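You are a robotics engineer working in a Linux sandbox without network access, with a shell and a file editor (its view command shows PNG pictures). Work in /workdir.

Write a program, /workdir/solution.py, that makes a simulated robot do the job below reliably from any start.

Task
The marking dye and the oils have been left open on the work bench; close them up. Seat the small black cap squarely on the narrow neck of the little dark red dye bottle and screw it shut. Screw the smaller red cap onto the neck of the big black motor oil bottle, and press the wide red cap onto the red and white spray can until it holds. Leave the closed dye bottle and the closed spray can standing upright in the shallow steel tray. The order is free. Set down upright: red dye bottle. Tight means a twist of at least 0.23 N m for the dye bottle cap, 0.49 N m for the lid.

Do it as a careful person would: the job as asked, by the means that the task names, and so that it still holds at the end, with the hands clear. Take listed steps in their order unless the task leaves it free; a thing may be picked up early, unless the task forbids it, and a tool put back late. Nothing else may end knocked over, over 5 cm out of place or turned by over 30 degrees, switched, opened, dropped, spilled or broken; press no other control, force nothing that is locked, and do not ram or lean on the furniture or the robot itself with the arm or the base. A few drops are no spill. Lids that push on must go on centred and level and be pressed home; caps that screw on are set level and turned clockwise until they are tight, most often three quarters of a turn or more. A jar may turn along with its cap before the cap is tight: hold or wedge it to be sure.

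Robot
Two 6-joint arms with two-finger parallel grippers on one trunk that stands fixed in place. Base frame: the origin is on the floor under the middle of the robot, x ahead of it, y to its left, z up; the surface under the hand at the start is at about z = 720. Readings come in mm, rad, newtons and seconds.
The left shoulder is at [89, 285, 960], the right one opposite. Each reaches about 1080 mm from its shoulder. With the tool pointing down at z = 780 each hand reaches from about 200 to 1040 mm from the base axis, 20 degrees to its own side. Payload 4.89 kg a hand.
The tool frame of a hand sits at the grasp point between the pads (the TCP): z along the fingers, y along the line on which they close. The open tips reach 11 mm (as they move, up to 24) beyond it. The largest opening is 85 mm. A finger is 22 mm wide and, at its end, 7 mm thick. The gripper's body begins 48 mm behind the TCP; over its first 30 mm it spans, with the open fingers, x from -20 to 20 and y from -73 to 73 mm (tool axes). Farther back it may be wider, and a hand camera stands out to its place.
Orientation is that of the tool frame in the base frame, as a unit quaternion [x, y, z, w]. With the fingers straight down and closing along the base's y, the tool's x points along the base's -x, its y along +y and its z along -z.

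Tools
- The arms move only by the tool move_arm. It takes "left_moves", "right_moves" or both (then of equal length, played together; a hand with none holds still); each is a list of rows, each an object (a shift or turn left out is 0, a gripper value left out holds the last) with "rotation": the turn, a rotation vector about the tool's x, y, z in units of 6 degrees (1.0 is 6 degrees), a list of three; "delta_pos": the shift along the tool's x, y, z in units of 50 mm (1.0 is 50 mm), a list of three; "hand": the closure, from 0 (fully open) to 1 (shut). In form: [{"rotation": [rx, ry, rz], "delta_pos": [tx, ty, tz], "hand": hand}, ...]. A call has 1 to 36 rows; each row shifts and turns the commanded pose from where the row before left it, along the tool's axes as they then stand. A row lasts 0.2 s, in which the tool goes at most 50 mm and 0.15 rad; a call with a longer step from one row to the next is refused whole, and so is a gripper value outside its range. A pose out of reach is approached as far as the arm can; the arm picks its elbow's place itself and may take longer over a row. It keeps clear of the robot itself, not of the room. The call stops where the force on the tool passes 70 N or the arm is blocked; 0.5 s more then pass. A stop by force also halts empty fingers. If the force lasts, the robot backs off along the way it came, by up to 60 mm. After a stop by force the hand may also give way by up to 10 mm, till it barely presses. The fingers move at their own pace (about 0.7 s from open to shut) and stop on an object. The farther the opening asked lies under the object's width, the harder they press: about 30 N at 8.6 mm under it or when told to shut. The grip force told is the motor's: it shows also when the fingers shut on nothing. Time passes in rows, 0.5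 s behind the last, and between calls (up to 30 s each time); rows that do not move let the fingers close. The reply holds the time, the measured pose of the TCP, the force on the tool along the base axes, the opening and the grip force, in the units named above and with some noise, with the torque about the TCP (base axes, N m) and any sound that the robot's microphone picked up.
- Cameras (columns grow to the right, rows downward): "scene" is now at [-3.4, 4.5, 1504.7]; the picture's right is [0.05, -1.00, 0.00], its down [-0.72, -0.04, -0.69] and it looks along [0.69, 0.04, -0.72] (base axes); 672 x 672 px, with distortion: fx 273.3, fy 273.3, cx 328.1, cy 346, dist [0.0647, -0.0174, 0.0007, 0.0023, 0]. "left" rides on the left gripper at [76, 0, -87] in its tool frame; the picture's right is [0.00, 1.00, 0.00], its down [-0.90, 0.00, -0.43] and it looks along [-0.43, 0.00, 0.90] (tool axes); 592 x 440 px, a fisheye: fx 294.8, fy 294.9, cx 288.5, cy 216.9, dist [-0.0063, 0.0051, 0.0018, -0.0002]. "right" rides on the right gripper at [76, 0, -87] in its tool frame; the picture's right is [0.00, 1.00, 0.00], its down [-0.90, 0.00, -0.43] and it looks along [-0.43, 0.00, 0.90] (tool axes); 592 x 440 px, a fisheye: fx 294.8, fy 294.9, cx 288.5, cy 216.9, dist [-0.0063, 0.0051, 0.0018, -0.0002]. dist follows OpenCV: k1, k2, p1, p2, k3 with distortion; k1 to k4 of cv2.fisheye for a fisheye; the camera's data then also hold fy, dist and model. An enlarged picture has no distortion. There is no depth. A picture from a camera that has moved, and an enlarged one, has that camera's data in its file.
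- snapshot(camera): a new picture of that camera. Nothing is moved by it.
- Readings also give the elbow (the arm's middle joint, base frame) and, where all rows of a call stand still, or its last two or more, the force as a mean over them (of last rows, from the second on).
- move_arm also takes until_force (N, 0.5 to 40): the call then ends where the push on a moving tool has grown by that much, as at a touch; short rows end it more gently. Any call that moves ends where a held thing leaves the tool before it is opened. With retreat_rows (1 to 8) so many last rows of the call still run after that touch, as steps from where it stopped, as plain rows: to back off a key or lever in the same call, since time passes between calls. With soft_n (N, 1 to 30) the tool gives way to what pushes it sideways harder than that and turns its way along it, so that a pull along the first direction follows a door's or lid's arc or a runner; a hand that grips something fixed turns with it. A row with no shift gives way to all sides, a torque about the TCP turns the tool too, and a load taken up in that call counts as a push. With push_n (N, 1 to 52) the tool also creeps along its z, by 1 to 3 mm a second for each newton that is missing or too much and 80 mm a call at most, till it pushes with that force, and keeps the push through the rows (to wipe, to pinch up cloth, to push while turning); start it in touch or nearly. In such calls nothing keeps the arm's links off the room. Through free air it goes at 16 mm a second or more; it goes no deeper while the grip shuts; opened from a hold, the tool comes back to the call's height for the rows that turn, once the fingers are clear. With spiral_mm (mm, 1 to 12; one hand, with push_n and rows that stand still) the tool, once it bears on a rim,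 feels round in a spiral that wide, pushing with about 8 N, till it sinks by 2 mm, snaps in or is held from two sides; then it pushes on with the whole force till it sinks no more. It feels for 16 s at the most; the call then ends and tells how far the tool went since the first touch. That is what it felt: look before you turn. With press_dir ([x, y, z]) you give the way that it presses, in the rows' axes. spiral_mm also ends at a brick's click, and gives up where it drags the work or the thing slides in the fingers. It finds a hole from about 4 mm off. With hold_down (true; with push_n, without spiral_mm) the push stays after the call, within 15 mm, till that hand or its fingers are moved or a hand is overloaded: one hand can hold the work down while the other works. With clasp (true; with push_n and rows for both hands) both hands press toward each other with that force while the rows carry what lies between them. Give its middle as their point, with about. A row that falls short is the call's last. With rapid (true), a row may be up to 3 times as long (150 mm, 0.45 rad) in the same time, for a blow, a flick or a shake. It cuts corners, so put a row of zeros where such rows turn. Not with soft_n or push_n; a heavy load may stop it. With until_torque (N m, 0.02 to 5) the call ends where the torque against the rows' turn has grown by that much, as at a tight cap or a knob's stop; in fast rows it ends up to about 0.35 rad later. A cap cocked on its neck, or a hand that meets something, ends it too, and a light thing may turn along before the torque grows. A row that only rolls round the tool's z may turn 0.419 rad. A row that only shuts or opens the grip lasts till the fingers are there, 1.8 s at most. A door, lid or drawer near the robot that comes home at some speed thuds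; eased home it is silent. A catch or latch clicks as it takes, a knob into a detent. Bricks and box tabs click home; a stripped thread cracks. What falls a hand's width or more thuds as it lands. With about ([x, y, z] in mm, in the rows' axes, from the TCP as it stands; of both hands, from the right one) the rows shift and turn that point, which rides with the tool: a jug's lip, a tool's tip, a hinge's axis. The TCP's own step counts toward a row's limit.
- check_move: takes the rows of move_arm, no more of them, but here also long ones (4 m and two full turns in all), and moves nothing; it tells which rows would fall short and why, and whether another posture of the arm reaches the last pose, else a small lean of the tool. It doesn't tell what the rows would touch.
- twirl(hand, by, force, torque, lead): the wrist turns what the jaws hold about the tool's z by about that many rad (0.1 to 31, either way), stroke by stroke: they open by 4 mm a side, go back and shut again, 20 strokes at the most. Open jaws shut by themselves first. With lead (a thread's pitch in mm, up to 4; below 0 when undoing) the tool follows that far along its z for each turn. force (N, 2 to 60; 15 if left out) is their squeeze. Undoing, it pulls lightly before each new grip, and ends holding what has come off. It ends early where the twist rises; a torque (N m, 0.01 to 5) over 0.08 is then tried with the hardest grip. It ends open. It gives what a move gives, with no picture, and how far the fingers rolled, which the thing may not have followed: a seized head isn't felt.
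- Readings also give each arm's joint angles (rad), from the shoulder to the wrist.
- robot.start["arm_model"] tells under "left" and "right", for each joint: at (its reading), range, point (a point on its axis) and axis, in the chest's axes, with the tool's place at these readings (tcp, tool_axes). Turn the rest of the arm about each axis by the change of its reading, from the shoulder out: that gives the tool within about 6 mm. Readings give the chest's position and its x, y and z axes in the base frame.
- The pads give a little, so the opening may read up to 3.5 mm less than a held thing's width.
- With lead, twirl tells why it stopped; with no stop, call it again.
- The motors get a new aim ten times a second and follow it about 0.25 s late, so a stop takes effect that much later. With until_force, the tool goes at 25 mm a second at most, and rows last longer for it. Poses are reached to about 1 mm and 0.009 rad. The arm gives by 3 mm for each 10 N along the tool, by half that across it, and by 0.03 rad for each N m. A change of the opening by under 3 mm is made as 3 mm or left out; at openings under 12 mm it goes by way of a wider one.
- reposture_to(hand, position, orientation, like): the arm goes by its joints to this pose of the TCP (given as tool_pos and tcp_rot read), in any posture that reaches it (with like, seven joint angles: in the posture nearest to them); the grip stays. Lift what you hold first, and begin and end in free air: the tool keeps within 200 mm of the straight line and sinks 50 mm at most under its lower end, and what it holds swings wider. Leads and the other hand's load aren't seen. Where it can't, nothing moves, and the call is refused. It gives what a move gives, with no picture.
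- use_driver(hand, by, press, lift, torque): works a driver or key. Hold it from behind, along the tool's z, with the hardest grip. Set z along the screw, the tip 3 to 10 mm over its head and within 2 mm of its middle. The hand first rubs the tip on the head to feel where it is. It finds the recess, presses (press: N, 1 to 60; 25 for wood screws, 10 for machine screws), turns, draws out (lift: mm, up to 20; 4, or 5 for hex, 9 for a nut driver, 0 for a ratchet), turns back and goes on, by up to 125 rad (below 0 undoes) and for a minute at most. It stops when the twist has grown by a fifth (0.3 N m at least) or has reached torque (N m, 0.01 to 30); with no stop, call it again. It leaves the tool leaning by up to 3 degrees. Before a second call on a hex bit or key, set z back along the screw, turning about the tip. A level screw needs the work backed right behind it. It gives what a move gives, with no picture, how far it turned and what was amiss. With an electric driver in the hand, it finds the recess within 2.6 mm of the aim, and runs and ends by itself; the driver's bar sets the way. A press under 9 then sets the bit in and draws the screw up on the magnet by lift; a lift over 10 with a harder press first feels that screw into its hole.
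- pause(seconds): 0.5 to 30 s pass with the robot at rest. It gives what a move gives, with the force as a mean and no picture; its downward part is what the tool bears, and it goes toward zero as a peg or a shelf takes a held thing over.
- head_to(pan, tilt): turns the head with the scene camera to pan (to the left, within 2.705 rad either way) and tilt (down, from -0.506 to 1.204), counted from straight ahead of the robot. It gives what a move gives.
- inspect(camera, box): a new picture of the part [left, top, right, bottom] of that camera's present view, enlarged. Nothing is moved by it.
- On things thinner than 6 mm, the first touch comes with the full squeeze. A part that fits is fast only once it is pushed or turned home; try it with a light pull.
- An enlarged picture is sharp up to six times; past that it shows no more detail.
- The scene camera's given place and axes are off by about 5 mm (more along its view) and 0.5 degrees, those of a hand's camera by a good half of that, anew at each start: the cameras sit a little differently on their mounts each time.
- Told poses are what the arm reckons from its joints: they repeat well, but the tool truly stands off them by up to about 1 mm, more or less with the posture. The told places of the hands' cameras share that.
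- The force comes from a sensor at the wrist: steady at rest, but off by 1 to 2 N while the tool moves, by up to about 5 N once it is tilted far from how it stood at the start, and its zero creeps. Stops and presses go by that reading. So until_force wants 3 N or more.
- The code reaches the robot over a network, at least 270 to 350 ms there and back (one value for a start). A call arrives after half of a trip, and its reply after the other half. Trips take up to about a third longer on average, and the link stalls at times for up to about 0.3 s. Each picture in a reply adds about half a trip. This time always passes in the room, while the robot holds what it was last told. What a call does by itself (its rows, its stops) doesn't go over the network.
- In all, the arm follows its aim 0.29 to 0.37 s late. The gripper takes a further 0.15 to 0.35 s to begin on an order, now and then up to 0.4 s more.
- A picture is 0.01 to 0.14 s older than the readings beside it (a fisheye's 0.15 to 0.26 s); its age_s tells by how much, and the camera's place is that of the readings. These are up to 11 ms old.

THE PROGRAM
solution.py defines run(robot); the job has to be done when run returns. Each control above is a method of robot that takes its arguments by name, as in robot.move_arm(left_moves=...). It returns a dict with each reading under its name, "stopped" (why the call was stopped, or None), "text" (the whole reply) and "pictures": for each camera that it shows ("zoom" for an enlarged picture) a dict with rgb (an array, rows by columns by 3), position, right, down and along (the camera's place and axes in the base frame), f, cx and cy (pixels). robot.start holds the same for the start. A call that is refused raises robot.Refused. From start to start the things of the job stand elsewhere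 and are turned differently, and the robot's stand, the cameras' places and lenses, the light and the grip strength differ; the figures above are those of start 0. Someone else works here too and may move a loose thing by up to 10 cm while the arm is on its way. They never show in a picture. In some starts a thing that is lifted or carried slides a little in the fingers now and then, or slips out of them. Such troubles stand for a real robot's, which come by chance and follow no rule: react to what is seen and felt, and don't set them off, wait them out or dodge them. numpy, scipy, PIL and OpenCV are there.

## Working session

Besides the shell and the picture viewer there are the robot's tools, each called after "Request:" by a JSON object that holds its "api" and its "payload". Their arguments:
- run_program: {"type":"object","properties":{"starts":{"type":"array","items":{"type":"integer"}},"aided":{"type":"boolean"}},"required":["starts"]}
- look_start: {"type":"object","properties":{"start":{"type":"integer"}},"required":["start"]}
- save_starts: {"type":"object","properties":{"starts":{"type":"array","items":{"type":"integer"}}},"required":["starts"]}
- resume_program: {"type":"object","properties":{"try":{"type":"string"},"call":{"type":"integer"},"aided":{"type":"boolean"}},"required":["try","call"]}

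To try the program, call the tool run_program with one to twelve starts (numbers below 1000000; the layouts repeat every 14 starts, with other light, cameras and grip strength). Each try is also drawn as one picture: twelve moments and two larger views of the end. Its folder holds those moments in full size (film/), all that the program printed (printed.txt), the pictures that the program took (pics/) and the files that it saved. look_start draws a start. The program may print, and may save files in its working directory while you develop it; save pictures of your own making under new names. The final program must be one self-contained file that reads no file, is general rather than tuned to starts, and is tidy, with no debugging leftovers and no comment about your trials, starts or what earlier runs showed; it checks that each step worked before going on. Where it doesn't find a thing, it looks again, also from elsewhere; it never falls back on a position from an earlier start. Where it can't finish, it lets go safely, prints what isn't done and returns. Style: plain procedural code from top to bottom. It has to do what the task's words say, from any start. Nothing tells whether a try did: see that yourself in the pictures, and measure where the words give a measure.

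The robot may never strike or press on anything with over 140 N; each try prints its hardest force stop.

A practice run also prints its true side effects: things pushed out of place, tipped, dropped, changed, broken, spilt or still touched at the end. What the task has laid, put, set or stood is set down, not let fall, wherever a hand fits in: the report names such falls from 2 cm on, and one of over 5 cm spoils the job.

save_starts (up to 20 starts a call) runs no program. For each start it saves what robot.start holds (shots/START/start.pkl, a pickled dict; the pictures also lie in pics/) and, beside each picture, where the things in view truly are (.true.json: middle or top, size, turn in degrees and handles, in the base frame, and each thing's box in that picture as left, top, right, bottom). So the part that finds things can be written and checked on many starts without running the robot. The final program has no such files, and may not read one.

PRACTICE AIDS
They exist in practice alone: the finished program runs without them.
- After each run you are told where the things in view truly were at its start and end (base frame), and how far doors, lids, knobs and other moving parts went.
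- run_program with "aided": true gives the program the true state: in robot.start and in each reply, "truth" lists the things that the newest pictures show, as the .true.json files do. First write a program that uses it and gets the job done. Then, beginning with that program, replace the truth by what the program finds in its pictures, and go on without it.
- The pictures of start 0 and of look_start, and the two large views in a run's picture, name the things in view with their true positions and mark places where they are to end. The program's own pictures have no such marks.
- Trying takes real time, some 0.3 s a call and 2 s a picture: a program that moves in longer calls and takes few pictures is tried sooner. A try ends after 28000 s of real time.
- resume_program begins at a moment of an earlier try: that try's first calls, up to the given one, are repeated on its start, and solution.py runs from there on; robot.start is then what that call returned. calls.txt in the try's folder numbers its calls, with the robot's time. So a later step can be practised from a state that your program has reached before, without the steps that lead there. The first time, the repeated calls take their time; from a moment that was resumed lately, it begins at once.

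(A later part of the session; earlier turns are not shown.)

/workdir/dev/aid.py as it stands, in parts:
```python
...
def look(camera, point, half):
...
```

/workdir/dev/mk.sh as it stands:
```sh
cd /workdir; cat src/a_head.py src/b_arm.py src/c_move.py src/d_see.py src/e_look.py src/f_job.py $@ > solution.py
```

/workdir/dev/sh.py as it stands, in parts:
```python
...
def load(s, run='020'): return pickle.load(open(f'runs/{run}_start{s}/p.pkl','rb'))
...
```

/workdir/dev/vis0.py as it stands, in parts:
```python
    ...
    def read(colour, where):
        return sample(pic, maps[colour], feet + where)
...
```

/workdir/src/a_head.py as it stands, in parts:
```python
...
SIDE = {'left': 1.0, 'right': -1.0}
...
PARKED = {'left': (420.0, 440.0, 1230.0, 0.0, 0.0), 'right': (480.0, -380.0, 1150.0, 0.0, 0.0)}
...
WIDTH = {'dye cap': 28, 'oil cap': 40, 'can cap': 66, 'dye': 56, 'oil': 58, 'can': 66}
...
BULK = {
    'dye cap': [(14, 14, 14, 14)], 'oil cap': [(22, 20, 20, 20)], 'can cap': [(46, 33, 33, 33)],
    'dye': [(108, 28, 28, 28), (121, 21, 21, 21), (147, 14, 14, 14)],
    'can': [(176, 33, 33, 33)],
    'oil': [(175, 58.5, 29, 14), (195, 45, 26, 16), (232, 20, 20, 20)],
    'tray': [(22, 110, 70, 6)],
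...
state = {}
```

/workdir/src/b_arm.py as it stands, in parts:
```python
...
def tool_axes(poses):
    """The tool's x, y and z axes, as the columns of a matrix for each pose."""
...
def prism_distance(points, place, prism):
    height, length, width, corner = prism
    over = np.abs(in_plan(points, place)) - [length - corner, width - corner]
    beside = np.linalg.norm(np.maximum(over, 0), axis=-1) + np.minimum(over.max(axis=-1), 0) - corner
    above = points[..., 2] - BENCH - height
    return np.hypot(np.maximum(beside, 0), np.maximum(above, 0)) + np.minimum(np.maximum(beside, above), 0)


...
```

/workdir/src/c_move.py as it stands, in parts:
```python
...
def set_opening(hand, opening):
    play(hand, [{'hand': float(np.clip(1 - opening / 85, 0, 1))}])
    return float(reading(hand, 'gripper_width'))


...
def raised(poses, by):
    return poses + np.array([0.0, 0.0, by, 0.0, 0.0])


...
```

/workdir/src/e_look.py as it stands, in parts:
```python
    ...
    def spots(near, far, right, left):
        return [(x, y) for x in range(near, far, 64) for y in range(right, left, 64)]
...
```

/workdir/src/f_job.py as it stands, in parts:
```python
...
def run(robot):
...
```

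```bash
cd /workdir; cat src/f_job.py
```

```text
# ---------------------------------------------------------------- gripping

def grip_at(pose, name):
    """How a hand at that pose holds the thing: its foot and the balls that cover it, in the tool's axes."""
    axes, radius = tool_axes(pose), WIDTH[name] / 2
    foot = axes.T @ (foot_of(name) - pose[:3]) * [1, 0, 1]
    heights = np.linspace(radius * 0.6, max(BULK[name][-1][0] - radius * 0.6, radius * 0.6), 5)
    return {'name': name, 'foot': foot, 'tilt': pose[4], 'load': [(*(foot + z * axes[2]), radius + 2) for z in heights]}


def pose_with(grip, foot, yaw):
    """The pose that brings the foot of the gripped thing to that point."""
    pose = np.array([*foot, yaw, grip['tilt']])
    pose[:3] -= tool_axes(pose) @ grip['foot']
    return pose


def foot_in(hand, grip):
    return reading(hand, 'tool_pos') + measured_axes(hand) @ grip['foot']


def settled(hand, what):
    call('pause', seconds=0.6)
    return reading(hand, what)


def is_gripping(hand, name):
    """Whether the fingers press on something as wide as that thing; the can's thin cap gives a little."""
    short = WIDTH[name] - settled(hand, 'gripper_width')
    return -3 < short < (11 if name == 'can cap' else 5) and reading(hand, 'grip_force') > 3


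def close_on(hand, name, opening=0.0):
    set_opening(hand, opening)
    return is_gripping(hand, name)


def lift(hand, name, by):
    """Lift what the hand has closed on; return its grip."""
    grip = grip_at(pose_of(hand), name)
    state['held'] = (hand, grip, foot_of(name))
    del state['places'][name]
    glide(hand, raised(pose_of(hand), by), step=20.0)
    check_grip(hand, grip)
    return grip


def check_grip(hand, grip):
    if not is_gripping(hand, grip['name']):
        raise RuntimeError(f"the {grip['name']} has slipped")


def let_go(hand, opening, then):
    state['held'] = None
    set_opening(hand, opening)
    glide(hand, then, step=20.0)


# ---------------------------------------------------------------- putting a cap on

def cap_opening(cap):
    return min(85.0, WIDTH[cap] + 20)


def cap_grasps(hand, cap):
    poses = np.vstack([fan(foot_of(cap, TIP_HEIGHT[cap] + 7 + 10 * abs(np.sin(np.radians(tilt)))), [tilt],
                           (0, 0, tip_reach(WIDTH[cap]) - 7)) for tilt in (0, -7, 7, -14, 14, -22, 22, -30, 30)])
    stages = [raised(poses, 70), raised(poses, 35), poses]
    return stages, merit(hand, stages, cap_opening(cap), [cap], alone=True)


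def cap_seats(hand, grip, vessel):
    poses = np.array([pose_with(grip, foot_of(vessel, SEATED[vessel]), yaw) for yaw in YAWS])
    stages = [raised(poses, HEIGHT[vessel] - SEATED[vessel] + 35), poses]
    return stages, merit(hand, stages, cap_opening(vessel + ' cap'), [vessel], alone=True)


def hand_for_cap(vessel):
    cap, scores = vessel + ' cap', {}
    upright = {'foot': np.array([0, 0, tip_reach(WIDTH[cap]) + TIP_HEIGHT[cap]]), 'tilt': 0.0}
    for hand in SIDE:
        stages, gaps = cap_grasps(hand, cap)
        scores[hand] = min((gaps - 0.4 * np.abs(stages[0][:, 4])).max(), cap_seats(hand, upright, vessel)[1].max())
        scores[hand] -= 0.01 * np.linalg.norm(foot_of(vessel) - shoulder(hand))
    return max(scores, key=scores.get)


def pick_cap(hand, cap):
    set_opening(hand, cap_opening(cap))
    locate(hand, cap)
    stages, gaps = cap_grasps(hand, cap)
    above, _, grasp = go_to_best(hand, stages, gaps, 0.4 * np.abs(stages[0][:, 4]))
    confirm(hand, cap)
    glide(hand, raised(grasp, HEIGHT[cap] + 4), step=20.0)
    blocked = feel(hand, grasp, 6.0) and pose_of(hand)[2] > grasp[2] + 2.5
    if blocked or not close_on(hand, cap, WIDTH[cap] - 6 if cap == 'can cap' else 0):
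        let_go(hand, cap_opening(cap), above)
        raise RuntimeError(f'the {cap} was missed')
    return lift(hand, cap, 70.0)


def seat_cap(hand, grip, vessel):
    """Lower the cap on the vessel, feeling round the mouth if need be, until it drops over the neck."""
    locate(hand, vessel, grip['load'])
    above, _ = go_to_best(hand, *cap_seats(hand, grip, vessel), load=grip['load'])
    check_grip(hand, grip)
    give = 14.0 if vessel == 'can' else 3.5  # the can's cap may ride up in the light grip
    ring = [(np.cos(a), np.sin(a), 0.0) for a in np.radians([0, 180, 60, 240, 120, 300])]
    for offset in np.vstack([np.zeros(3), 1.7 * np.array(ring)]):
        settle(hand, pose_with(grip, foot_of(vessel, HEIGHT[vessel] + 5) + offset, above[3]))
        if not feel(hand, pose_with(grip, foot_of(vessel, SEATED[vessel] - give - 3) + offset, above[3]), 4.0, step=3.0):
            break
        if -give < foot_in(hand, grip)[2] - BENCH - SEATED[vessel] < 3.5:
            state['places'][vessel][:2] = foot_in(hand, grip)[:2]
            return above
        glide(hand, raised(pose_of(hand), 5))
    glide(hand, above)
    raise RuntimeError(f'the cap would not go on the {vessel}')


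def press_home(hand):
    """Press the cap on the can; return whether it then lifts the can in a light pull."""
    set_opening(hand, 0)
    free, upward = settled(hand, 'ft_force')[2], measured_axes(hand)[2]
    for force in (24.0, 34.0):
        play(hand, [{}] * 10, push_n=force, press_dir=(-upward).tolist())
        rise = 0.3 * settled(hand, 'ft_force')[2] + 5
        play(hand, [{'delta_pos': (upward * rise / 4 / 50).tolist()}] * 4)
        pull = free - settled(hand, 'ft_force')[2]
        feel(hand, raised(pose_of(hand), -10), 5.0, step=2.0)
        if pull > 2.0:
            return True
    return False


def put_cap_on(vessel):
    hand, cap = hand_for_cap(vessel), vessel + ' cap'
    park(OTHER[hand])
    grip = pick_cap(hand, cap)
    above = seat_cap(hand, grip, vessel)
    if vessel == 'can' and not press_home(hand):
        glide(hand, above, step=10.0)
        raise RuntimeError('the cap does not hold on the can')
    state['closed'].add(vessel)
    let_go(hand, cap_opening(cap), above)


# ---------------------------------------------------------------- screwing a cap tight

def side_grasps(hand, name, heights, tilts):
    """Ways to take a bottle or the can by its body, with their gaps."""
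    if name == 'oil':
        yaws = state['places'][name][2] + np.arange(-360.0, 361.0, 180.0)
        poses = np.array([[*foot_of(name, z), yaw, tilt] for yaw in yaws for tilt in tilts for z in heights])
        poses[:, :2] -= 36.0 * unit(tool_axes(poses)[:, :2, 2])
    else:
        poses = np.vstack([fan(foot_of(name, z), tilts, (0, 0, 7)) for z in heights])
    stages = [backed(poses, 70.0), backed(poses, 35.0), poses]
    return stages, merit(hand, stages, 85.0, [name], alone=True)


def take_hold(hand, name, stages):
    if feel(hand, stages[-1], 6.0, step=5.0) or not close_on(hand, name):
        let_go(hand, 85, stages[0])
        raise RuntimeError(f'the {name} was missed')


def tightening_plans(vessel):
    """Pairs of hands at work, best first: (score, turning hand, its first pose, its stroke, the other's stages)."""
    cap, plans = vessel + ' cap', []
    turns = fan(foot_of(vessel, SEATED[vessel] + TIP_HEIGHT[cap]), [0], (0, 0, tip_reach(WIDTH[cap])))
    for hand, helper in OTHER.items():
        room = merit(hand, [turns, raised(turns, 45)], WIDTH[cap] + 14, [vessel], alone=True)
        centres, radii, _ = arm_balls(hand, turns, WIDTH[cap] + 14)
        stages, gaps = side_grasps(helper, vessel, *HOLDS[vessel])
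        for k in np.flatnonzero(gaps > max(NARROW, gaps.max() - 15)):
            theirs, their_radii, _ = arm_balls(helper, np.array([stages[0][k], stages[2][k]]), 85.0)
            free = np.minimum(room, gap_between(centres, radii, np.vstack(theirs), np.tile(their_radii, 2)))
            for count in (5, 10, 15, 28):
                least = np.lib.stride_tricks.sliding_window_view(free, count + 1).min(axis=1)
                gap, first = min(gaps[k], least.max()), turns[least.argmax() + count]
                if gap > NARROW:
                    plans.append((gap + 0.25 * count, hand, first, 10.0 * count, [poses[k] for poses in stages]))
    return sorted(plans, key=lambda plan: -plan[0])


def workable_plan(vessel):
    plans = tightening_plans(vessel)
    for _, hand, first, stroke, stages in plans[:4] + plans[4:100:6]:
        if route(OTHER[hand], stages[0], PARKED[OTHER[hand]], other_pose=first)[0] > NARROW:
            return hand, first, stroke, stages
    raise RuntimeError(f'there is no room for both hands at the {vessel} bottle')


def roll(hand, by, pace, **options):
    """Turn clockwise about the fingers, following the thread; return the angle turned and any stop."""
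    start, count = pose_of(hand)[3], int(np.ceil(by / pace))
    row = {'rotation': [0, 0, by / count / 6], 'delta_pos': [0, 0, by / count / 360 * THREAD_PITCH / 50]}
    stopped = play(hand, [row] * count, **options)
    return start - pose_of(hand)[3], stopped


def turn_until_tight(hand, vessel, first, stroke, slack):
    """Turn the gripped cap stroke by stroke, in small steps once it is snug; return the greatest twist."""
    cap, turned, twist, snug = vessel + ' cap', 0.0, 0.0, False
    for _ in range(60):
        left = stroke - (first[3] - pose_of(hand)[3])
        if left < 8:
            set_opening(hand, WIDTH[cap] + 14)
            glide(hand, np.append(pose_of(hand)[:3], first[3:]))
            if not close_on(hand, cap):
                break
        elif snug:
            turned += roll(hand, 4.0, 2.0)[0]
            twist = max(twist, settled(hand, 'torque')[2] - slack)
        else:
            angle, snug = roll(hand, left, 5.0, until_torque=0.12)
            turned += angle
        if twist > 1.45 * TIGHT[vessel] or turned > 720:
            break
    return twist


def screw_tight(vessel):
    def room():
        return max([plan[0] for plan in tightening_plans(vessel)], default=0.0)
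    cap, opening = vessel + ' cap', WIDTH[vessel + ' cap'] + 14
    if vessel == 'dye' and room() < 12:
        move_aside(vessel, room)
    hand = workable_plan(vessel)[0]
    park(OTHER[hand])
    locate(hand, vessel)
    hand, first, stroke, stages = workable_plan(vessel)
    helper = OTHER[hand]
    park(helper)
    set_opening(hand, opening)
    travel(hand, raised(first, 45))
    confirm(hand, vessel)
    if feel(hand, first, 5.0) or not close_on(hand, cap):
        let_go(hand, opening, raised(first, 45))
        raise RuntimeError(f'the {cap} was missed')
    slack = settled(hand, 'torque')[2]
    try:
        set_opening(helper, 85)
        travel(helper, stages[0])
        take_hold(helper, vessel, stages)
        twist = turn_until_tight(hand, vessel, first, stroke, slack)
        set_opening(hand, opening)
        let_go(helper, 85, stages[0])
        park(helper)
    finally:
        let_go(hand, opening, raised(pose_of(hand), 45))
    if twist < 1.2 * TIGHT[vessel]:
        raise RuntimeError(f'the {cap} took a twist of only {twist:.2f} N m')


# ---------------------------------------------------------------- carrying

def set_downs(hand, grip, spots):
    poses = np.array([pose_with(grip, spot, yaw) for spot in spots for yaw in YAWS])
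    stages, spared = [raised(poses, LIFT), poses, backed(poses, 35.0), backed(poses, 70.0)], ['tray', grip['name']]
    opening = min(85.0, WIDTH[grip['name']] + 14)
    return stages, np.minimum(merit(hand, stages, opening, spared, alone=True),
                              merit(hand, [poses], opening, spared, grip['load'], alone=True))


def carrying_plan(hand, name, spots):
    """The roomiest way to take the thing to one of the spots, as (gap, height, tilt, yaw) of the grasp."""
    best, other_pose = (-np.inf, *CARRIES[name][0], 0.0), PARKED[OTHER[hand]]
    for rank, (height, tilt) in enumerate(CARRIES[name]):
        stages, gaps = side_grasps(hand, name, [height], [tilt])
        grip = grip_at(stages[-1][0], name)
        downs, down_gaps = set_downs(hand, grip, spots)
        pairs = np.minimum.outer(gaps, down_gaps) - 0.01 * np.abs(np.subtract.outer(stages[0][:, 3], downs[0][:, 3]))
        take, put = np.unravel_index(pairs.argmax(), pairs.shape)
        gap = pairs[take, put]
        if gap - rank > max(best[0], 0):
            start = raised(stages[-1][take], LIFT)
            gap = min(gap, route(hand, downs[0][put], start, [name], grip['load'], other_pose)[0] + 3)
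        best = max(best, (gap - rank, height, tilt, stages[0][take, 3]))
    return best


def put_down(hand, grip):
    """Lower the held thing straight down until it stands, let go and back off."""
    feel(hand, raised(pose_of(hand), BENCH - 8 - foot_in(hand, grip)[2]), 5.0)
    state['places'][grip['name']] = np.array([*foot_in(hand, grip)[:2], 0.0])
    let_go(hand, min(85.0, WIDTH[grip['name']] + 14), backed(pose_of(hand), 70.0))


def carry(hand, name, spots):
    """Take the dye bottle or the can by its body and stand it on one of the spots, the first if it can."""
    park(OTHER[hand])
    set_opening(hand, 85)
    locate(hand, name)
    _, height, tilt, yaw = carrying_plan(hand, name, spots)
    stages, gaps = side_grasps(hand, name, [height], [tilt])
    stages = go_to_best(hand, stages, gaps, 0.1 * np.abs(stages[0][:, 3] - yaw))
    confirm(hand, name)
    take_hold(hand, name, stages)
    grip = lift(hand, name, LIFT)
    go_to_best(hand, *set_downs(hand, grip, spots), 4.0 * np.repeat(np.arange(len(spots)), len(YAWS)), grip['load'])
    check_grip(hand, grip)
    put_down(hand, grip)
    confirm(hand, name)


def move_aside(name, worth):
    """Stand the thing on a bare part of the bench where the next step is worth more than here."""
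    home, spots = state['places'][name], []
    for spot in state['bare']:
        gaps = [prism_distance(spot, place, BULK[other][0]) for other, place in state['places'].items() if other != name]
        if min(gaps) > 55:
            state['places'][name] = np.array([*spot[:2], 0.0])
            spots.append((worth(), spot))
    state['places'][name] = home
    spots = [spot for value, spot in sorted(spots, key=lambda s: -s[0])[:4] if value > worth() + 3]
    if spots:
        gap, hand = max((carrying_plan(hand, name, spots)[0], hand) for hand in SIDE)
        if gap > NARROW:
            carry(hand, name, spots)


def landing_room(name, spot):
    grips = [grip_at(fan(foot_of(name, height), [tilt], (0, 0, 7))[0], name) for height, tilt in CARRIES[name][:2]]
    return max(set_downs('left', grip, [spot])[1].max() for grip in grips)


def tray_spot(name):
    """The end of the tray that has room for this thing and leaves the most for the other."""
    other, places, yaw = 'dye' if name == 'can' else 'can', state['places'], np.radians(state['places']['tray'][2])
    ends = [foot_of('tray', TRAY_FLOOR) + 58.0 * end * np.array([np.cos(yaw), np.sin(yaw), 0.0]) for end in (-1, 1)]
    home, rooms = places[name], []
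    for spot, rest in (ends, ends[::-1]):
        rooms.append(landing_room(name, spot))
        if other in places and not in_tray(other):
            places[name] = np.array([*spot[:2], 0.0])
            rooms[-1] = min(rooms[-1], landing_room(other, rest))
            places[name] = home
    return ends[int(np.argmax(rooms))]


def stand_in_tray(name):
    def room():
        return carrying_plan('left', name, spots)[0]
    park('right')
    locate_tray()
    if not in_tray(name):
        spots = [tray_spot(name)]
        if room() < 8:
            move_aside(name, room)
        carry('left', name, spots)
        locate_tray()
    state['stowed'].add(name)


# ---------------------------------------------------------------- the job

def recover():
    """Put down whatever a hand still holds, then open and withdraw both hands."""
    if state['held']:
        hand, grip, home = state['held']
        if is_gripping(hand, grip['name']):
            go_to_best(hand, *set_downs(hand, grip, [home]), load=grip['load'])
        if reading(hand, 'gripper_width') > 10 and reading(hand, 'grip_force') > 3:
            put_down(hand, grip)
        else:
            state['places'][grip['name']] = np.array([*foot_in(hand, grip)[:2], 0.0])
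            let_go(hand, 85, backed(pose_of(hand), 50.0))
    for hand in SIDE:
        set_opening(hand, 85)
    for hand in sorted(SIDE, key=lambda hand: -abs(pose_of(hand)[4])):
        park(hand)


def note_bare_spots():
    """Where the caps and the can stood, and between them, the bench will be bare."""
    row = [foot_of(name) for name in ('dye cap', 'oil cap', 'can cap', 'can') if name in state['places']]
    state['bare'] = row + [(a + b) / 2 for a, b in zip(row, row[1:])]


def attempt(step, *arguments):
    """Do the step; return whether it worked, and say why if it did not."""
    try:
        step(*arguments)
        return True
    except (RuntimeError, state['robot'].Refused) as trouble:
        print(f'{step.__name__}: {trouble}')
        return False


def run(robot):
    state.update(robot=robot, reply=robot.start, places={}, closed=set(), stowed=set(), bare=[], held=None)
    call('head_to', pan=0.0, tilt=0.95)
    state['lenses'] = {**robot.start['pictures'], 'scene': call('snapshot', camera='scene')['pictures']['scene']}
    steps = [('press the cap on the spray can', put_cap_on, 'can'), ('set the cap on the oil bottle', put_cap_on, 'oil'),
             ('set the cap on the dye bottle', put_cap_on, 'dye'), ('stand the spray can in the tray', stand_in_tray, 'can'),
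             ('screw the dye bottle shut', screw_tight, 'dye'), ('stand the dye bottle in the tray', stand_in_tray, 'dye'),
             ('screw the oil bottle shut', screw_tight, 'oil')]
    undone = []
    for words, step, name in steps:
        for _ in range(0 if name in [thing for _, thing in undone] else 4):
            attempt(survey)
            if not state['bare']:
                note_bare_spots()
            if attempt(step, name):
                break
            attempt(recover)
        else:
            undone.append((words, name))
    attempt(recover)
    for words, _ in undone:
        print('Not done:', words)
```

```bash
cd /workdir; sh dev/mk.sh dev/hook.py; cat dev/lg.sh
```

```text
sed 's/stopped in row/row/; s/(\(right\|left\) hand): the force on the tool change//; s/stop:  {}//; s/  */ /g' "$@" | cut -c1-175
```

Request:
{"api": "run_program", "payload": {"starts": [35,36], "aided": true}}

```text
start 35: the program crashed; ended at 19 s after 11 calls; force stops 0; side effects: none; picture: runs/021_start35/film.png
truly, at the start (base frame, mm): marking dye bottle middle [264.0, 204.0, 789.0], turned -90.0 degrees; steel parts tray middle [878.0, 250.0, 731.0], turned 92.0 degrees; motor oil bottle middle [455.0, -84.0, 831.0], turned 128.0 degrees; penetrating oil can middle [383.0, -218.0, 801.0], turned 12.0 degrees; steel tee bracket middle [615.0, -280.0, 757.0], turned -86.0 degrees; bench scale tare button middle [562.0, 185.0, 739.0], slid to -0.0 (shut 0.0, open 2.0); bench scale middle [648.0, 240.0, 729.0], turned -90.0 degrees; steel base plate middle [745.0, -285.0, 736.0], turned -93.0 degrees; worn dressing stone middle [865.0, 575.0, 1059.0], turned -65.0 degrees; steel pipe foot middle [740.0, -150.0, 759.0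], turned -90.0 degrees; earth magnet middle [748.0, -426.0, 755.0], turned -115.0 degrees; wire brush middle [673.0, 65.0, 740.0], turned 0.0 degrees
truly, at the end (base frame, mm): marking dye bottle middle [264.0, 204.0, 789.0], turned -90.0 degrees; steel parts tray middle [878.0, 250.0, 731.0], turned 92.0 degrees; motor oil bottle middle [455.0, -84.0, 831.0], turned 128.0 degrees; penetrating oil can middle [383.0, -218.0, 801.0], turned 12.0 degrees; lid middle [348.0, -90.0, 743.0], turned -90.0 degrees; pliers middle [690.0, -23.0, 728.0], turned 5.0 degrees; steel tee bracket middle [615.0, -280.0, 757.0], turned -86.0 degrees; steel pipe foot middle [740.0, -150.0, 759.0], turned -90.0 degrees; lid middle [338.0, 50.0, 731.0], turned -90.0 degrees; wire brush middle [673.0, 65.0, 740.0], turned 0.0 degrees; bench scale tare button middle [562.0, 185.0, 739.0], slid to -0.0 (shut 0.0, open 2.0); dye bottle cap middle [368.0, 150.0, 727.0], turned -90.0 degrees; steel base plate middle [745.0, -285.0, 736.0], turned -93.0 degrees
truly, parts that move: bench scale tare button slides from 0 (shut) to 2 (open) mm: -0 at the start, -0 to -0 on the way, -0 at the end
Traceback (most recent call last):
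  File "solution.py", line 1086, in g
    r = f(*a, **k); after(r, *a, **k); return r
  File "solution.py", line 1048, in run
    attempt(survey)
    ~~~~~~~^^^^^^^^
  File "solution.py", line 1086, in g
    r = f(*a, **k); after(r, *a, **k); return r
  File "solution.py", line 1030, in attempt
    step(*arguments)
    ~~~~^^^^^^^^^^^^
  File "solution.py", line 1086, in g
    r = f(*a, **k); after(r, *a, **k); return r
  File "solution.py", line 586, in survey
    locate(hand, name)
    ~~~~~~^^^^^^^^^^^^
  File "solution.py", line 1086, in g
    r = f(*a, **k); after(r, *a, **k); return r
  File "solution.py", line 605, in locate
    travel(hand, pose, load)
    ~~~~~~^^^^^^^^^^^^^^^^^^
  File "solution.py", line 325, in travel
    _, corners = route(hand, goal, load=load)
                 ~~~~~^^^^^^^^^^^^^^^^^^^^^^^
  File "solution.py", line 313, in route
    gap = gaps(path_through([first, *corners], 20.0, 6.0)[1:]).min(initial=np.inf)
          ~~~~^^^^^^^^^^^^^^^^^^^^^^^^^^^^^^^^^^^^^^^^^^^^^^^^
  File "solution.py", line 307, in gaps
    return clearance(hand, poses, float(reading(hand, 'gripper_width')), touching, load, other_pose)
  File "solution.py", line 203, in clearance
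    gaps.append(gap_between(centres, radii, theirs[0], their_radii)[:, None])
                ~~~~~~~~~~~^^^^^^^^^^^^^^^^^^^^^^^^^^^^^^^^^^^^^^^^
  File "solution.py", line 174, in gap_between
    return 2 * ((between.min(axis=1).reshape(len(centres), -1) - radii).min(axis=1) - 12)
                 ~~~~~~~~~~~~~~~~~~~~~~~~~~~^^^^^^^^^^^^^^^^^^
ValueError: cannot reshape array of size 0 into shape (0,newaxis)

start 36: the program crashed; ended at 21 s after 11 calls; force stops 0; side effects: none; picture: runs/021_start36/film.png
truly, at the start (base frame, mm): marking dye bottle middle [312.0, 133.0, 789.0], turned 2.0 degrees; steel parts tray middle [831.0, 167.0, 731.0], turned -99.0 degrees; motor oil bottle middle [388.0, -51.0, 831.0], turned 26.0 degrees; penetrating oil can middle [310.0, -222.0, 801.0], turned 74.0 degrees; steel tee bracket middle [565.0, -280.0, 757.0], turned -86.0 degrees; steel pipe foot middle [690.0, -150.0, 759.0], turned -90.0 degrees; bench scale tare button middle [440.0, 185.0, 739.0], slid to -0.0 (shut 0.0, open 2.0); bench scale middle [526.0, 240.0, 729.0], turned -90.0 degrees; steel base plate middle [695.0, -285.0, 736.0], turned -93.0 degrees; wire brush middle [551.0, 65.0, 740.0], turned 0.0 degrees; earth magnet middle [698.0, -426.0, 755.0], turned -115.0 degrees; pliers middle [568.0, -23.0, 728.0], turned 5.0 degrees; steel lug middle [810.0, -180.0, 735.0], turned -75.0 degrees
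truly, at the end (base frame, mm): marking dye bottle middle [312.0, 133.0, 789.0], turned 2.0 degrees; steel parts tray middle [831.0, 167.0, 731.0], turned -99.0 degrees; motor oil bottle middle [388.0, -51.0, 831.0], turned 26.0 degrees; penetrating oil can middle [310.0, -222.0, 801.0], turned 74.0 degrees; pliers middle [568.0, -23.0, 728.0], turned 5.0 degrees; wire brush middle [551.0, 65.0, 740.0], turned 0.0 degrees; lid middle [226.0, -90.0, 743.0], turned -90.0 degrees; bench scale tare button middle [440.0, 185.0, 739.0], slid to -0.0 (shut 0.0, open 2.0); steel pipe foot middle [690.0, -150.0, 759.0], turned -90.0 degrees; steel tee bracket middle [565.0, -280.0, 757.0], turned -86.0 degrees; lid middle [216.0, 50.0, 731.0], turned -90.0 degrees; dye bottle cap middle [246.0, 150.0, 727.0], turned -90.0 degrees; bench scale middle [526.0, 240.0, 729.0], turned -90.0 degrees
truly, parts that move: bench scale tare button slides from 0 (shut) to 2 (open) mm: -0 at the start, -0 to -0 on the way, -0 at the end
Traceback (most recent call last):
  File "solution.py", line 1086, in g
    r = f(*a, **k); after(r, *a, **k); return r
  File "solution.py", line 1048, in run
    attempt(survey)
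    ~~~~~~~^^^^^^^^
  File "solution.py", line 1086, in g
    r = f(*a, **k); after(r, *a, **k); return r
  File "solution.py", line 1030, in attempt
    step(*arguments)
    ~~~~^^^^^^^^^^^^
  File "solution.py", line 1086, in g
    r = f(*a, **k); after(r, *a, **k); return r
  File "solution.py", line 586, in survey
    locate(hand, name)
    ~~~~~~^^^^^^^^^^^^
  File "solution.py", line 1086, in g
    r = f(*a, **k); after(r, *a, **k); return r
  File "solution.py", line 605, in locate
    travel(hand, pose, load)
    ~~~~~~^^^^^^^^^^^^^^^^^^
  File "solution.py", line 325, in travel
    _, corners = route(hand, goal, load=load)
                 ~~~~~^^^^^^^^^^^^^^^^^^^^^^^
  File "solution.py", line 313, in route
    gap = gaps(path_through([first, *corners], 20.0, 6.0)[1:]).min(initial=np.inf)
          ~~~~^^^^^^^^^^^^^^^^^^^^^^^^^^^^^^^^^^^^^^^^^^^^^^^^
  File "solution.py", line 307, in gaps
    return clearance(hand, poses, float(reading(hand, 'gripper_width')), touching, load, other_pose)
  File "solution.py", line 203, in clearance
    gaps.append(gap_between(centres, radii, theirs[0], their_radii)[:, None])
                ~~~~~~~~~~~^^^^^^^^^^^^^^^^^^^^^^^^^^^^^^^^^^^^^^^^
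  File "solution.py", line 174, in gap_between
    return 2 * ((between.min(axis=1).reshape(len(centres), -1) - radii).min(axis=1) - 12)
                 ~~~~~~~~~~~~~~~~~~~~~~~~~~~^^^^^^^^^^^^^^^^^^
ValueError: cannot reshape array of size 0 into shape (0,newaxis)
```

```bash
cd /workdir; sed -i 's/gap = gaps(path_through(\[first, \*corners\], 20.0, 6.0)\[1:\]).min(initial=np.inf)/gap = gaps(path_through([first, *corners], 20.0, 6.0)).min()/' src/c_move.py; grep -n "20.0, 6.0" src/c_move.py; cat dev/mock.py; cat dev/why.py; cat dev/aid2.py
```

```text
109:            gap = gaps(path_through([first, *corners], 20.0, 6.0)).min()
# kinematic stand-in: runs the job's planning without the simulator
import sys, json, time, traceback
src=''.join(open(f).read() for f in ('src/a_head.py','src/b_arm.py','src/c_move.py','dev/aid.py','dev/aid2.py','src/f_job.py'))
exec(src)
CAPS={0:(471,150),1:(230,145),3:(225,100),4:(294,100),5:(328,150),7:(368,150),8:(246,150),9:(309,100),10:(314,50),12:(330,196)}
try: CAPS.update({int(k):v for k,v in json.load(open('dev/caps.json')).items()})
except FileNotFoundError: pass
def layout(s):
    P={}
    for t in json.load(open(f'shots/{s}/pics/000_scene.true.json'))['things']:
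        k=key_of(t)
        if k: P[k]=np.array([*t['centre'][:2],t['yaw']],float)
    x,y=CAPS[s%14]
    P.update({'dye cap':np.array([x,y,0.]),'oil cap':np.array([x-30,y-100,0.]),'can cap':np.array([x-20,y-240,0.])})
    return P
class Mock:
    class Refused(Exception): pass
    def __init__(s):
        s.p={h:np.array(PARKED[h][:3]) for h in SIDE}; s.R={h:tool_axes(np.array(PARKED[h])) for h in SIDE}; s.w={h:85. for h in SIDE}; s.t=0; s.start=s.reply()
    def reply(s):
        r={'stopped':None,'text':'','time_s':s.t}
        for h in SIDE: r.update({h+'_tool_pos':s.p[h].copy(),h+'_tcp_rot':Rotation.from_matrix(s.R[h]).as_quat(),h+'_gripper_width':s.w[h],h+'_ft_force':[0,0,0],h+'_torque':[0,0,0],h+'_grip_force':0})
        return r
    def move_arm(s,**k):
        for h in SIDE:
            for row in k.get(h+'_moves',[]):
                d=50*np.array(row.get('delta_pos',[0,0,0.])); w=6*np.array(row.get('rotation',[0,0,0.]))
                assert np.linalg.norm(d)<=50 and np.linalg.norm(w)<=8.6,(d,w)
                s.p[h]=s.p[h]+s.R[h]@d; s.R[h]=s.R[h]@Rotation.from_rotvec(w,degrees=True).as_matrix(); s.t+=0.2
                if 'hand' in row: s.w[h]=85*(1-row['hand'])
        s.t+=1
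        return s.reply()
    def check_move(s,**k): return {'text':''}
    def pause(s,seconds): s.t+=seconds; return s.reply()
LOG=[]
def finish(): pass
def survey(): pass
def recover(): raise IndexError('gave up')
def debug(tag,hand,grip,name=None):
    if tag.startswith('plan'): LOG.append(' '.join(tag.split()[1:3])+'/'+tag.split(']')[1].split()[0]); state['turn']=0
    if tag=='aside': LOG.append('aside')
    if tag in('picked','lifted'): LOG.append('%s%.0f'%(hand[0],grip['tilt']))
def look(*a): pass
def begin(robot): pass
def close_on(hand,name): set_opening(hand,WIDTH[name]); return True
feel0=feel
def feel(hand,goal,force,step=4.0):
    feel0(hand,raised(goal,6) if force==4.0 else goal,force,step); return False
roll0=roll
def roll(hand,by,pace,**o):
    by=min(by,max(1,270-state['turn'])); state['turn']+=by; return roll0(hand,by,pace)
def twist_on(hand): return 9.0*(state['turn']>265)
def attempt(P):
    m=Mock(); state.clear(); state.update(robot=m,reply=m.start,places={k:v.copy() for k,v in P.items()}); LOG.clear(); t=time.time()
    try: run(m); res='ok'
    except (RuntimeError,IndexError) as e: res='FAIL %s in %s'%(e,[f.name for f in traceback.extract_tb(e.__traceback__)][2:])
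    return '%s %s sim %.0f cpu %.0f'%(res,LOG,m.t,time.time()-t)
def shaken(s):
    P=layout(s%14)
    if s<14: return P,''
    rng=np.random.default_rng(s); n=rng.choice(['dye','can','dye cap','oil cap','can cap','dye','can','oil']); x0=P['oil cap'][0]
    for i in range(200):
        a=rng.uniform(0,6.28); q=P[n]+[*(rng.uniform(40,100)*np.array([np.cos(a),np.sin(a)])),0]
        r=BULK[n][0][1]
        if q[0]<max(x0-20,200) or q[0]>max(P[k][0] for k in('dye','can','oil'))+30 or q[1]>330: continue
        if all(prism_distance(np.array([*q[:2],720.]),P[k],BULK[k][0])>r+25 for k in P if k!=n): P[n]=q; return P,'%s->%s'%(n,q[:2].round())
    return P,'same'
if __name__=='__main__':
    for s in (range(*map(int,sys.argv[1].split(':'))) if ':' in sys.argv[1] else map(int,sys.argv[1:])):
        P,note=shaken(s); print(s,note,attempt(P),flush=True)
exec(open('dev/mock.py').read().split("if __name__")[0])
import inspect
code=src[src.index('def clearance('):src.index('# ---------------------------------------------------------------- moving')]
code=code.replace('def clearance(','def terms(').replace("    return np.where(in_reach, np.concatenate(gaps, axis=1).min(axis=1), -1000.0)","""    names=['floor','wall','shelf','tools','plate','own','shoulder']+[n for n in state['places'] if n not in touching for _ in BULK[n]]+['other']
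    return names, np.array([g.min(axis=1) for g in gaps]).T, np.array([g.argmin(axis=1) for g in gaps]).T, in_reach""")
exec(code)
def why(hand,poses,opening,touching=(),load=(),other=None,top=6):
    poses=np.atleast_2d(poses); n,g,k,ok=terms(hand,poses,opening,touching,load,PARKED[OTHER[hand]] if other is None else other)
    m=np.where(ok,g.min(axis=1),-1000)
    for i in np.argsort(-m)[:top]:
        o=np.argsort(g[i])[:3]; print('  ',poses[i].round(0),ok[i],[(n[j],round(g[i,j]),int(k[i,j])) for j in o])
def setup(s,drop=()):
    m=Mock(); state.clear(); state.update(robot=m,reply=m.start,places={k:v for k,v in layout(s).items() if k not in drop}); return m
CAP3=('dye cap','oil cap','can cap')
WIDTH = {'dye cap': 28, 'oil cap': 40, 'can cap': 66, 'dye': 56, 'oil': 58, 'can': 66}
HEIGHT = {'dye cap': 14, 'oil cap': 22, 'can cap': 46, 'dye': 139, 'oil': 223, 'can': 162}
TIP_HEIGHT = {'dye cap': 1.0, 'oil cap': 3.0, 'can cap': 25.0}
SEATED = {'dye': 132.0, 'oil': 207.5, 'can': 131.0}
TIGHT = {'dye': 0.23, 'oil': 0.49}
HOLDS = {'dye': ((70, 88), (-70, 70, 80, 90)), 'oil': ((90, 120, 145), (-80, -65, -50, 50, 65, 80))}
CARRIES = {'dye': ((74, -45), (86, -60), (74, 45), (74, 62)), 'can': ((108, -60), (112, -70), (100, 62))}
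ROOMY, TIGHT_GAP, LEAD, TRAY_FLOOR, LIFT = 25.0, 3.0, 3.5, 4.0, 85.0
YAWS = np.arange(-260.0, 261.0, 10.0)
PICS = []
def keep(label, pic):
    if pic: PICS.append((label, pic))
    return pic
def watched(label, camera, point, half):
    old = dict(state['places'])
    pic = keep(label, look(camera, point, half))
    if 'held' in state: state['places'].pop(state['held'][1]['name'], None)
    for n in old:
        if np.linalg.norm(old[n][:2] - state['places'][n][:2]) > 6: print('MOVED', n, old[n], state['places'][n], 'seen at', label, state['reply']['time_s'], state['true'][n]['tilt'])
    return pic
def locate(hand, name, grip=None):
    load = grip['load'] if grip else ()
    for i in range(3):
        top = foot_of(name, HEIGHT[name])
        poses = np.vstack([fan(top + h * UP, [grip['tilt'] if grip else 0], CAMERA_ON_TOOL) for h in (170, 250, 340)])
        gaps = merit(hand, [poses], float(reading(hand, 'gripper_width')), (), load)
        go_to_best(hand, [poses], gaps, 0.05 * poses[:, 2], load=load)
        watched('nadir ' + name, hand, top, 0.32)
        watched('wide ' + name, hand, top, 0.8)
        if np.linalg.norm(top[:2] - state['places'][name][:2]) < 10: break
def find_tray():
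    set_opening('left', 85)
    top = foot_of('tray', 22)
    poses = fan(top, [15, 0, -15], CAMERA_ON_TOOL + 330 * CAMERA_AXES[2])
    go_to_best('left', [poses], merit('left', [poses], 85.0), -0.2 * poses[:, 4])
    watched('tray', 'left', top, 0.6)
def debug(tag, hand, grip, name=None):
    show(tag, hand)
    if name in state['places']: watched(tag + ' ' + name, hand, foot_of(name, HEIGHT[name] * 0.7), 0.5)
    if grip and tag in ('picked', 'above', 'lifted', 'over tray', 'down'):
        watched(tag + ' ' + grip['name'], hand, foot_in(hand, grip), 0.4 if 'cap' in grip['name'] else 0.75)
        t = state['true'].get(grip['name'])
        if t: print('     held err', np.array([*t['centre'][:2], t['foot_top_z'][0]]) - foot_in(hand, grip), 'tilt', t['tilt'])
def survey():
    watched('zone', 'scene', (430, -20, 760), 0.58); watched('far', 'scene', (850, 180, 720), 0.25)
def calibrate(hand):
    for yaw, tilt, h in ((-120, 0, 170), (0, 0, 170), (120, 0, 170), (90, 20, 190), (-90, -20, 190), (-90, 0, 280), (90, 0, 280)):
        top = foot_of('oil', HEIGHT['oil'])
        poses = fan(top + h * UP, [tilt], CAMERA_ON_TOOL)
        try: go_to_best(hand, [poses], merit(hand, [poses], 85.0), 0.5 * np.abs(poses[:, 3] - yaw))
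        except RuntimeError as e: print('no view', yaw, tilt, h); continue
        watched('cal ' + hand, hand, top, 0.3)
        if h == 170: watched('calwide ' + hand, hand, top, 0.8)
    park(hand)
begin0 = begin
def begin(robot):
    begin0(robot); survey()
    if CAL: calibrate('left'); calibrate('right')
    for x, y in ((260, -100), (330, 80), (400, -50)):
        if all(n in state['places'] for n in WIDTH): break
        travel('right', (x + 60, y, 1030, 20, 0)); watched('scan', 'right', (x, y, 720), 0.6)
    print(state['places'])
def finish():
    survey(); tr('dye', 'can', 'oil', 'oil cap', 'dye cap', 'can cap', 'tray')
    pickle.dump(PICS, open('p.pkl', 'wb'))
CAL = True
```

```bash
cd /workdir; cat > dev/mock.py <<'EOF'
# kinematic stand-in: runs the job's planning without the simulator
import sys, json, time, traceback, builtins
src=''.join(open(f).read() for f in ('src/a_head.py','src/b_arm.py','src/c_move.py','src/d_see.py','src/e_look.py','src/f_job.py'))
exec(compile(src,'sol','exec'))
def key_of(t):
    if t['name'] == 'lid': return 'can cap' if max(t['size']) > 60 else 'oil cap'
    return {'dye bottle cap':'dye cap','marking dye bottle':'dye','motor oil bottle':'oil','steel parts tray':'tray','penetrating oil can':'can'}.get(t['name'])
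CAPS={0:(471,150),1:(230,145),3:(225,100),4:(294,100),5:(328,150),7:(368,150),8:(246,150),9:(309,100),10:(314,50),12:(330,196)}
CAPS.update({int(k):v for k,v in json.load(open('dev/caps.json')).items()})
def layout(s):
    P={}
    for t in json.load(open(f'shots/{s}/pics/000_scene.true.json'))['things']:
        k=key_of(t)
        if k: P[k]=np.array([*t['centre'][:2],t['yaw']],float)
    x,y=CAPS[s%14]
    P.update({'dye cap':np.array([x,y,0.]),'oil cap':np.array([x-30,y-100,0.]),'can cap':np.array([x-20,y-240,0.])})
    return P
class Mock:
    class Refused(Exception): pass
    def __init__(s):
        s.p={h:np.array(PARKED[h][:3]) for h in SIDE}; s.R={h:tool_axes(np.array(PARKED[h])) for h in SIDE}; s.w={h:85. for h in SIDE}; s.t=0; s.n=0; s.start=s.reply()
    def reply(s):
        s.n+=1
        r={'stopped':None,'text':'','time_s':s.t,'pictures':{'scene':{}}}
        for h in SIDE: r.update({h+'_tool_pos':s.p[h].copy(),h+'_tcp_rot':Rotation.from_matrix(s.R[h]).as_quat(),h+'_gripper_width':s.w[h],h+'_ft_force':[0,0,0],h+'_torque':[0,0,9.0*(W.get('turn',0)>265)],h+'_grip_force':0})
        return r
    def move_arm(s,**k):
        for h in SIDE:
            for row in k.get(h+'_moves',[]):
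                d=50*np.array(row.get('delta_pos',[0,0,0.])); w=6*np.array(row.get('rotation',[0,0,0.]))
                assert np.linalg.norm(d)<=50 and np.linalg.norm(w)<=8.6,(d,w)
                s.p[h]=s.p[h]+s.R[h]@d; s.R[h]=s.R[h]@Rotation.from_rotvec(w,degrees=True).as_matrix(); s.t+=0.2
                if 'hand' in row: s.w[h]=85*(1-row['hand'])
        s.t+=1
        return s.reply()
    def check_move(s,**k): return {'text':''}
    def head_to(s,**k): return s.reply()
    def snapshot(s,**k): return s.reply()
    def pause(s,seconds): s.t+=seconds; return s.reply()
LOG=[]; W={}
def print(*a,**k): LOG.append(' '.join(map(str,a)))
def zoom(camera,point,spread): state['robot'].t+=1; return {}
def find(picture,look,spots,reach=32):
    n=look.replace('closed ','')
    if n in W and np.abs(np.array(spots)-W[n][:2]).max(axis=1).min()<reach+6: return 0.9,W[n].copy()
    return 0.1,np.array([*spots[0],0.])
def centre_of_rings(picture,look,place): return place
def is_gripping(hand,name): set_opening(hand,WIDTH[name]); return True
def press_home(hand): return True
def wrap(name, after):
    f = globals()[name]
    def g(*a, **k):
        r = f(*a, **k); after(r, *a, **k); return r
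    g.__name__ = name; globals()[name] = g
wrap('lift',lambda r,h,n,by:(W.pop(n),LOG.append('%s%.0f'%(h[0],r['tilt']))))
wrap('put_down',lambda r,h,g:W.update({g['name']:state['places'][g['name']].copy()}))
wrap('move_aside',lambda r,*a:LOG.append('aside'))
wrap('workable_plan',lambda r,v:W.update(turn=0))
wrap('turn_until_tight',lambda r,h,v,f,stroke,sl:LOG.append('%s %s/%d'%(v,h[0],stroke)))
feel0=feel
def feel(hand,goal,force,step=4.0):
    if force==4.0: feel0(hand,raised(goal,17 if 'can cap' not in W and 'can' not in state['closed'] else 6.5),force,step); return True
    feel0(hand,goal,force,step); return False
roll0=roll
def roll(hand,by,pace,**o):
    by=min(by,max(1,270-W['turn'])); W['turn']+=by; return roll0(hand,by,pace)[0],W['turn']>260
def trial(P):
    W.clear(); W.update({k:v.copy() for k,v in P.items()}); m=Mock(); state.clear(); LOG.clear(); t=time.time()
    run(m); res='FAIL' if any('Not done' in l for l in LOG) else 'ok'
    return '%s %s sim %.0f calls %d cpu %.0f'%(res,LOG,m.t,m.n,time.time()-t)
def shaken(s):
    P=layout(s%14)
    if s<14: return P,''
    rng=np.random.default_rng(s); n=rng.choice(['dye','can','dye cap','oil cap','can cap','dye','can','oil']); x0=P['oil cap'][0]
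    for i in range(200):
        a=rng.uniform(0,6.28); q=P[n]+[*(rng.uniform(40,100)*np.array([np.cos(a),np.sin(a)])),0]
        r=BULK[n][0][1]
        if q[0]<max(x0-20,200) or q[0]>max(P[k][0] for k in('dye','can','oil'))+30 or q[1]>330: continue
        if all(prism_distance(np.array([*q[:2],720.]),P[k],BULK[k][0])>r+25 for k in P if k!=n): P[n]=q; return P,'%s->%s'%(n,q[:2].round())
    return P,'same'
if __name__=='__main__':
    for s in (range(*map(int,sys.argv[1].split(':'))) if ':' in sys.argv[1] else map(int,sys.argv[1:])):
        P,note=shaken(s); builtins.print(s,note,trial(P),flush=True)
EOF
export OMP_NUM_THREADS=1 OPENBLAS_NUM_THREADS=1; (timeout 550 python dev/mock.py 0:14:2 > /tmp/m0.txt 2>&1 & timeout 550 python dev/mock.py 1:14:2 > /tmp/m1.txt 2>&1; wait); cat /tmp/m0.txt /tmp/m1.txt
```

```text
0  ok ['r0', 'r0', 'l0', 'l-60', 'r-45', 'aside', 'dye r/100', 'l-45', 'oil l/280'] sim 641 calls 207 cpu 14
2  ok ['r0', 'r0', 'l0', 'l-60', 'dye l/100', 'l-45', 'oil r/280'] sim 597 calls 191 cpu 9
4  ok ['r-7', 'l0', 'l0', 'r-60', 'aside', 'l-60', 'dye l/100', 'l-45', 'oil l/280'] sim 661 calls 209 cpu 14
6  ok ['r0', 'l-7', 'l0', 'l-60', 'dye l/100', 'l-45', 'oil r/280'] sim 609 calls 192 cpu 11
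8  ok ['r0', 'r0', 'l14', 'l-60', 'dye l/100', 'l-45', 'oil r/280'] sim 595 calls 191 cpu 8
10  FAIL ['r0', 'r-14', 'l-22', 'stand_in_tray: the left hand has no room', 'stand_in_tray: the left hand has no room', 'stand_in_tray: the left hand has no room', 'stand_in_tray: the left hand has no room', 'dye l/100', 'l-45', 'oil l/280', 'Not done: stand the spray can in the tray'] sim 603 calls 196 cpu 11
12  ok ['r0', 'l0', 'l-14', 'l-60', 'dye l/100', 'l-45', 'oil l/280'] sim 624 calls 193 cpu 10
1  ok ['r-0', 'l7', 'l0', 'l-60', 'dye l/50', 'l-45', 'oil l/280'] sim 634 calls 207 cpu 7
3  ok ['r0', 'r-14', 'l0', 'l-60', 'dye l/100', 'l-45', 'oil l/280'] sim 598 calls 191 cpu 9
5  FAIL ['r0', 'l0', 'l0', 'stand_in_tray: the left hand has no room', 'stand_in_tray: the left hand has no room', 'stand_in_tray: the left hand has no room', 'stand_in_tray: the left hand has no room', 'dye l/100', 'l-45', 'oil r/280', 'Not done: stand the spray can in the tray'] sim 583 calls 195 cpu 9
7  ok ['r-14', 'r-0', 'l0', 'l-60', 'dye l/100', 'l-45', 'oil l/280'] sim 602 calls 192 cpu 8
9  ok ['r-0', 'r0', 'l0', 'l-60', 'dye l/100', 'l-45', 'oil l/280'] sim 600 calls 191 cpu 9
11  ok ['r-0', 'r-7', 'l0', 'l-60', 'dye l/100', 'l-45', 'oil l/280'] sim 602 calls 192 cpu 9
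13  ok ['r0', 'l0', 'l-7', 'l-60', 'dye r/50', 'l-45', 'oil l/280'] sim 646 calls 207 cpu 11
```

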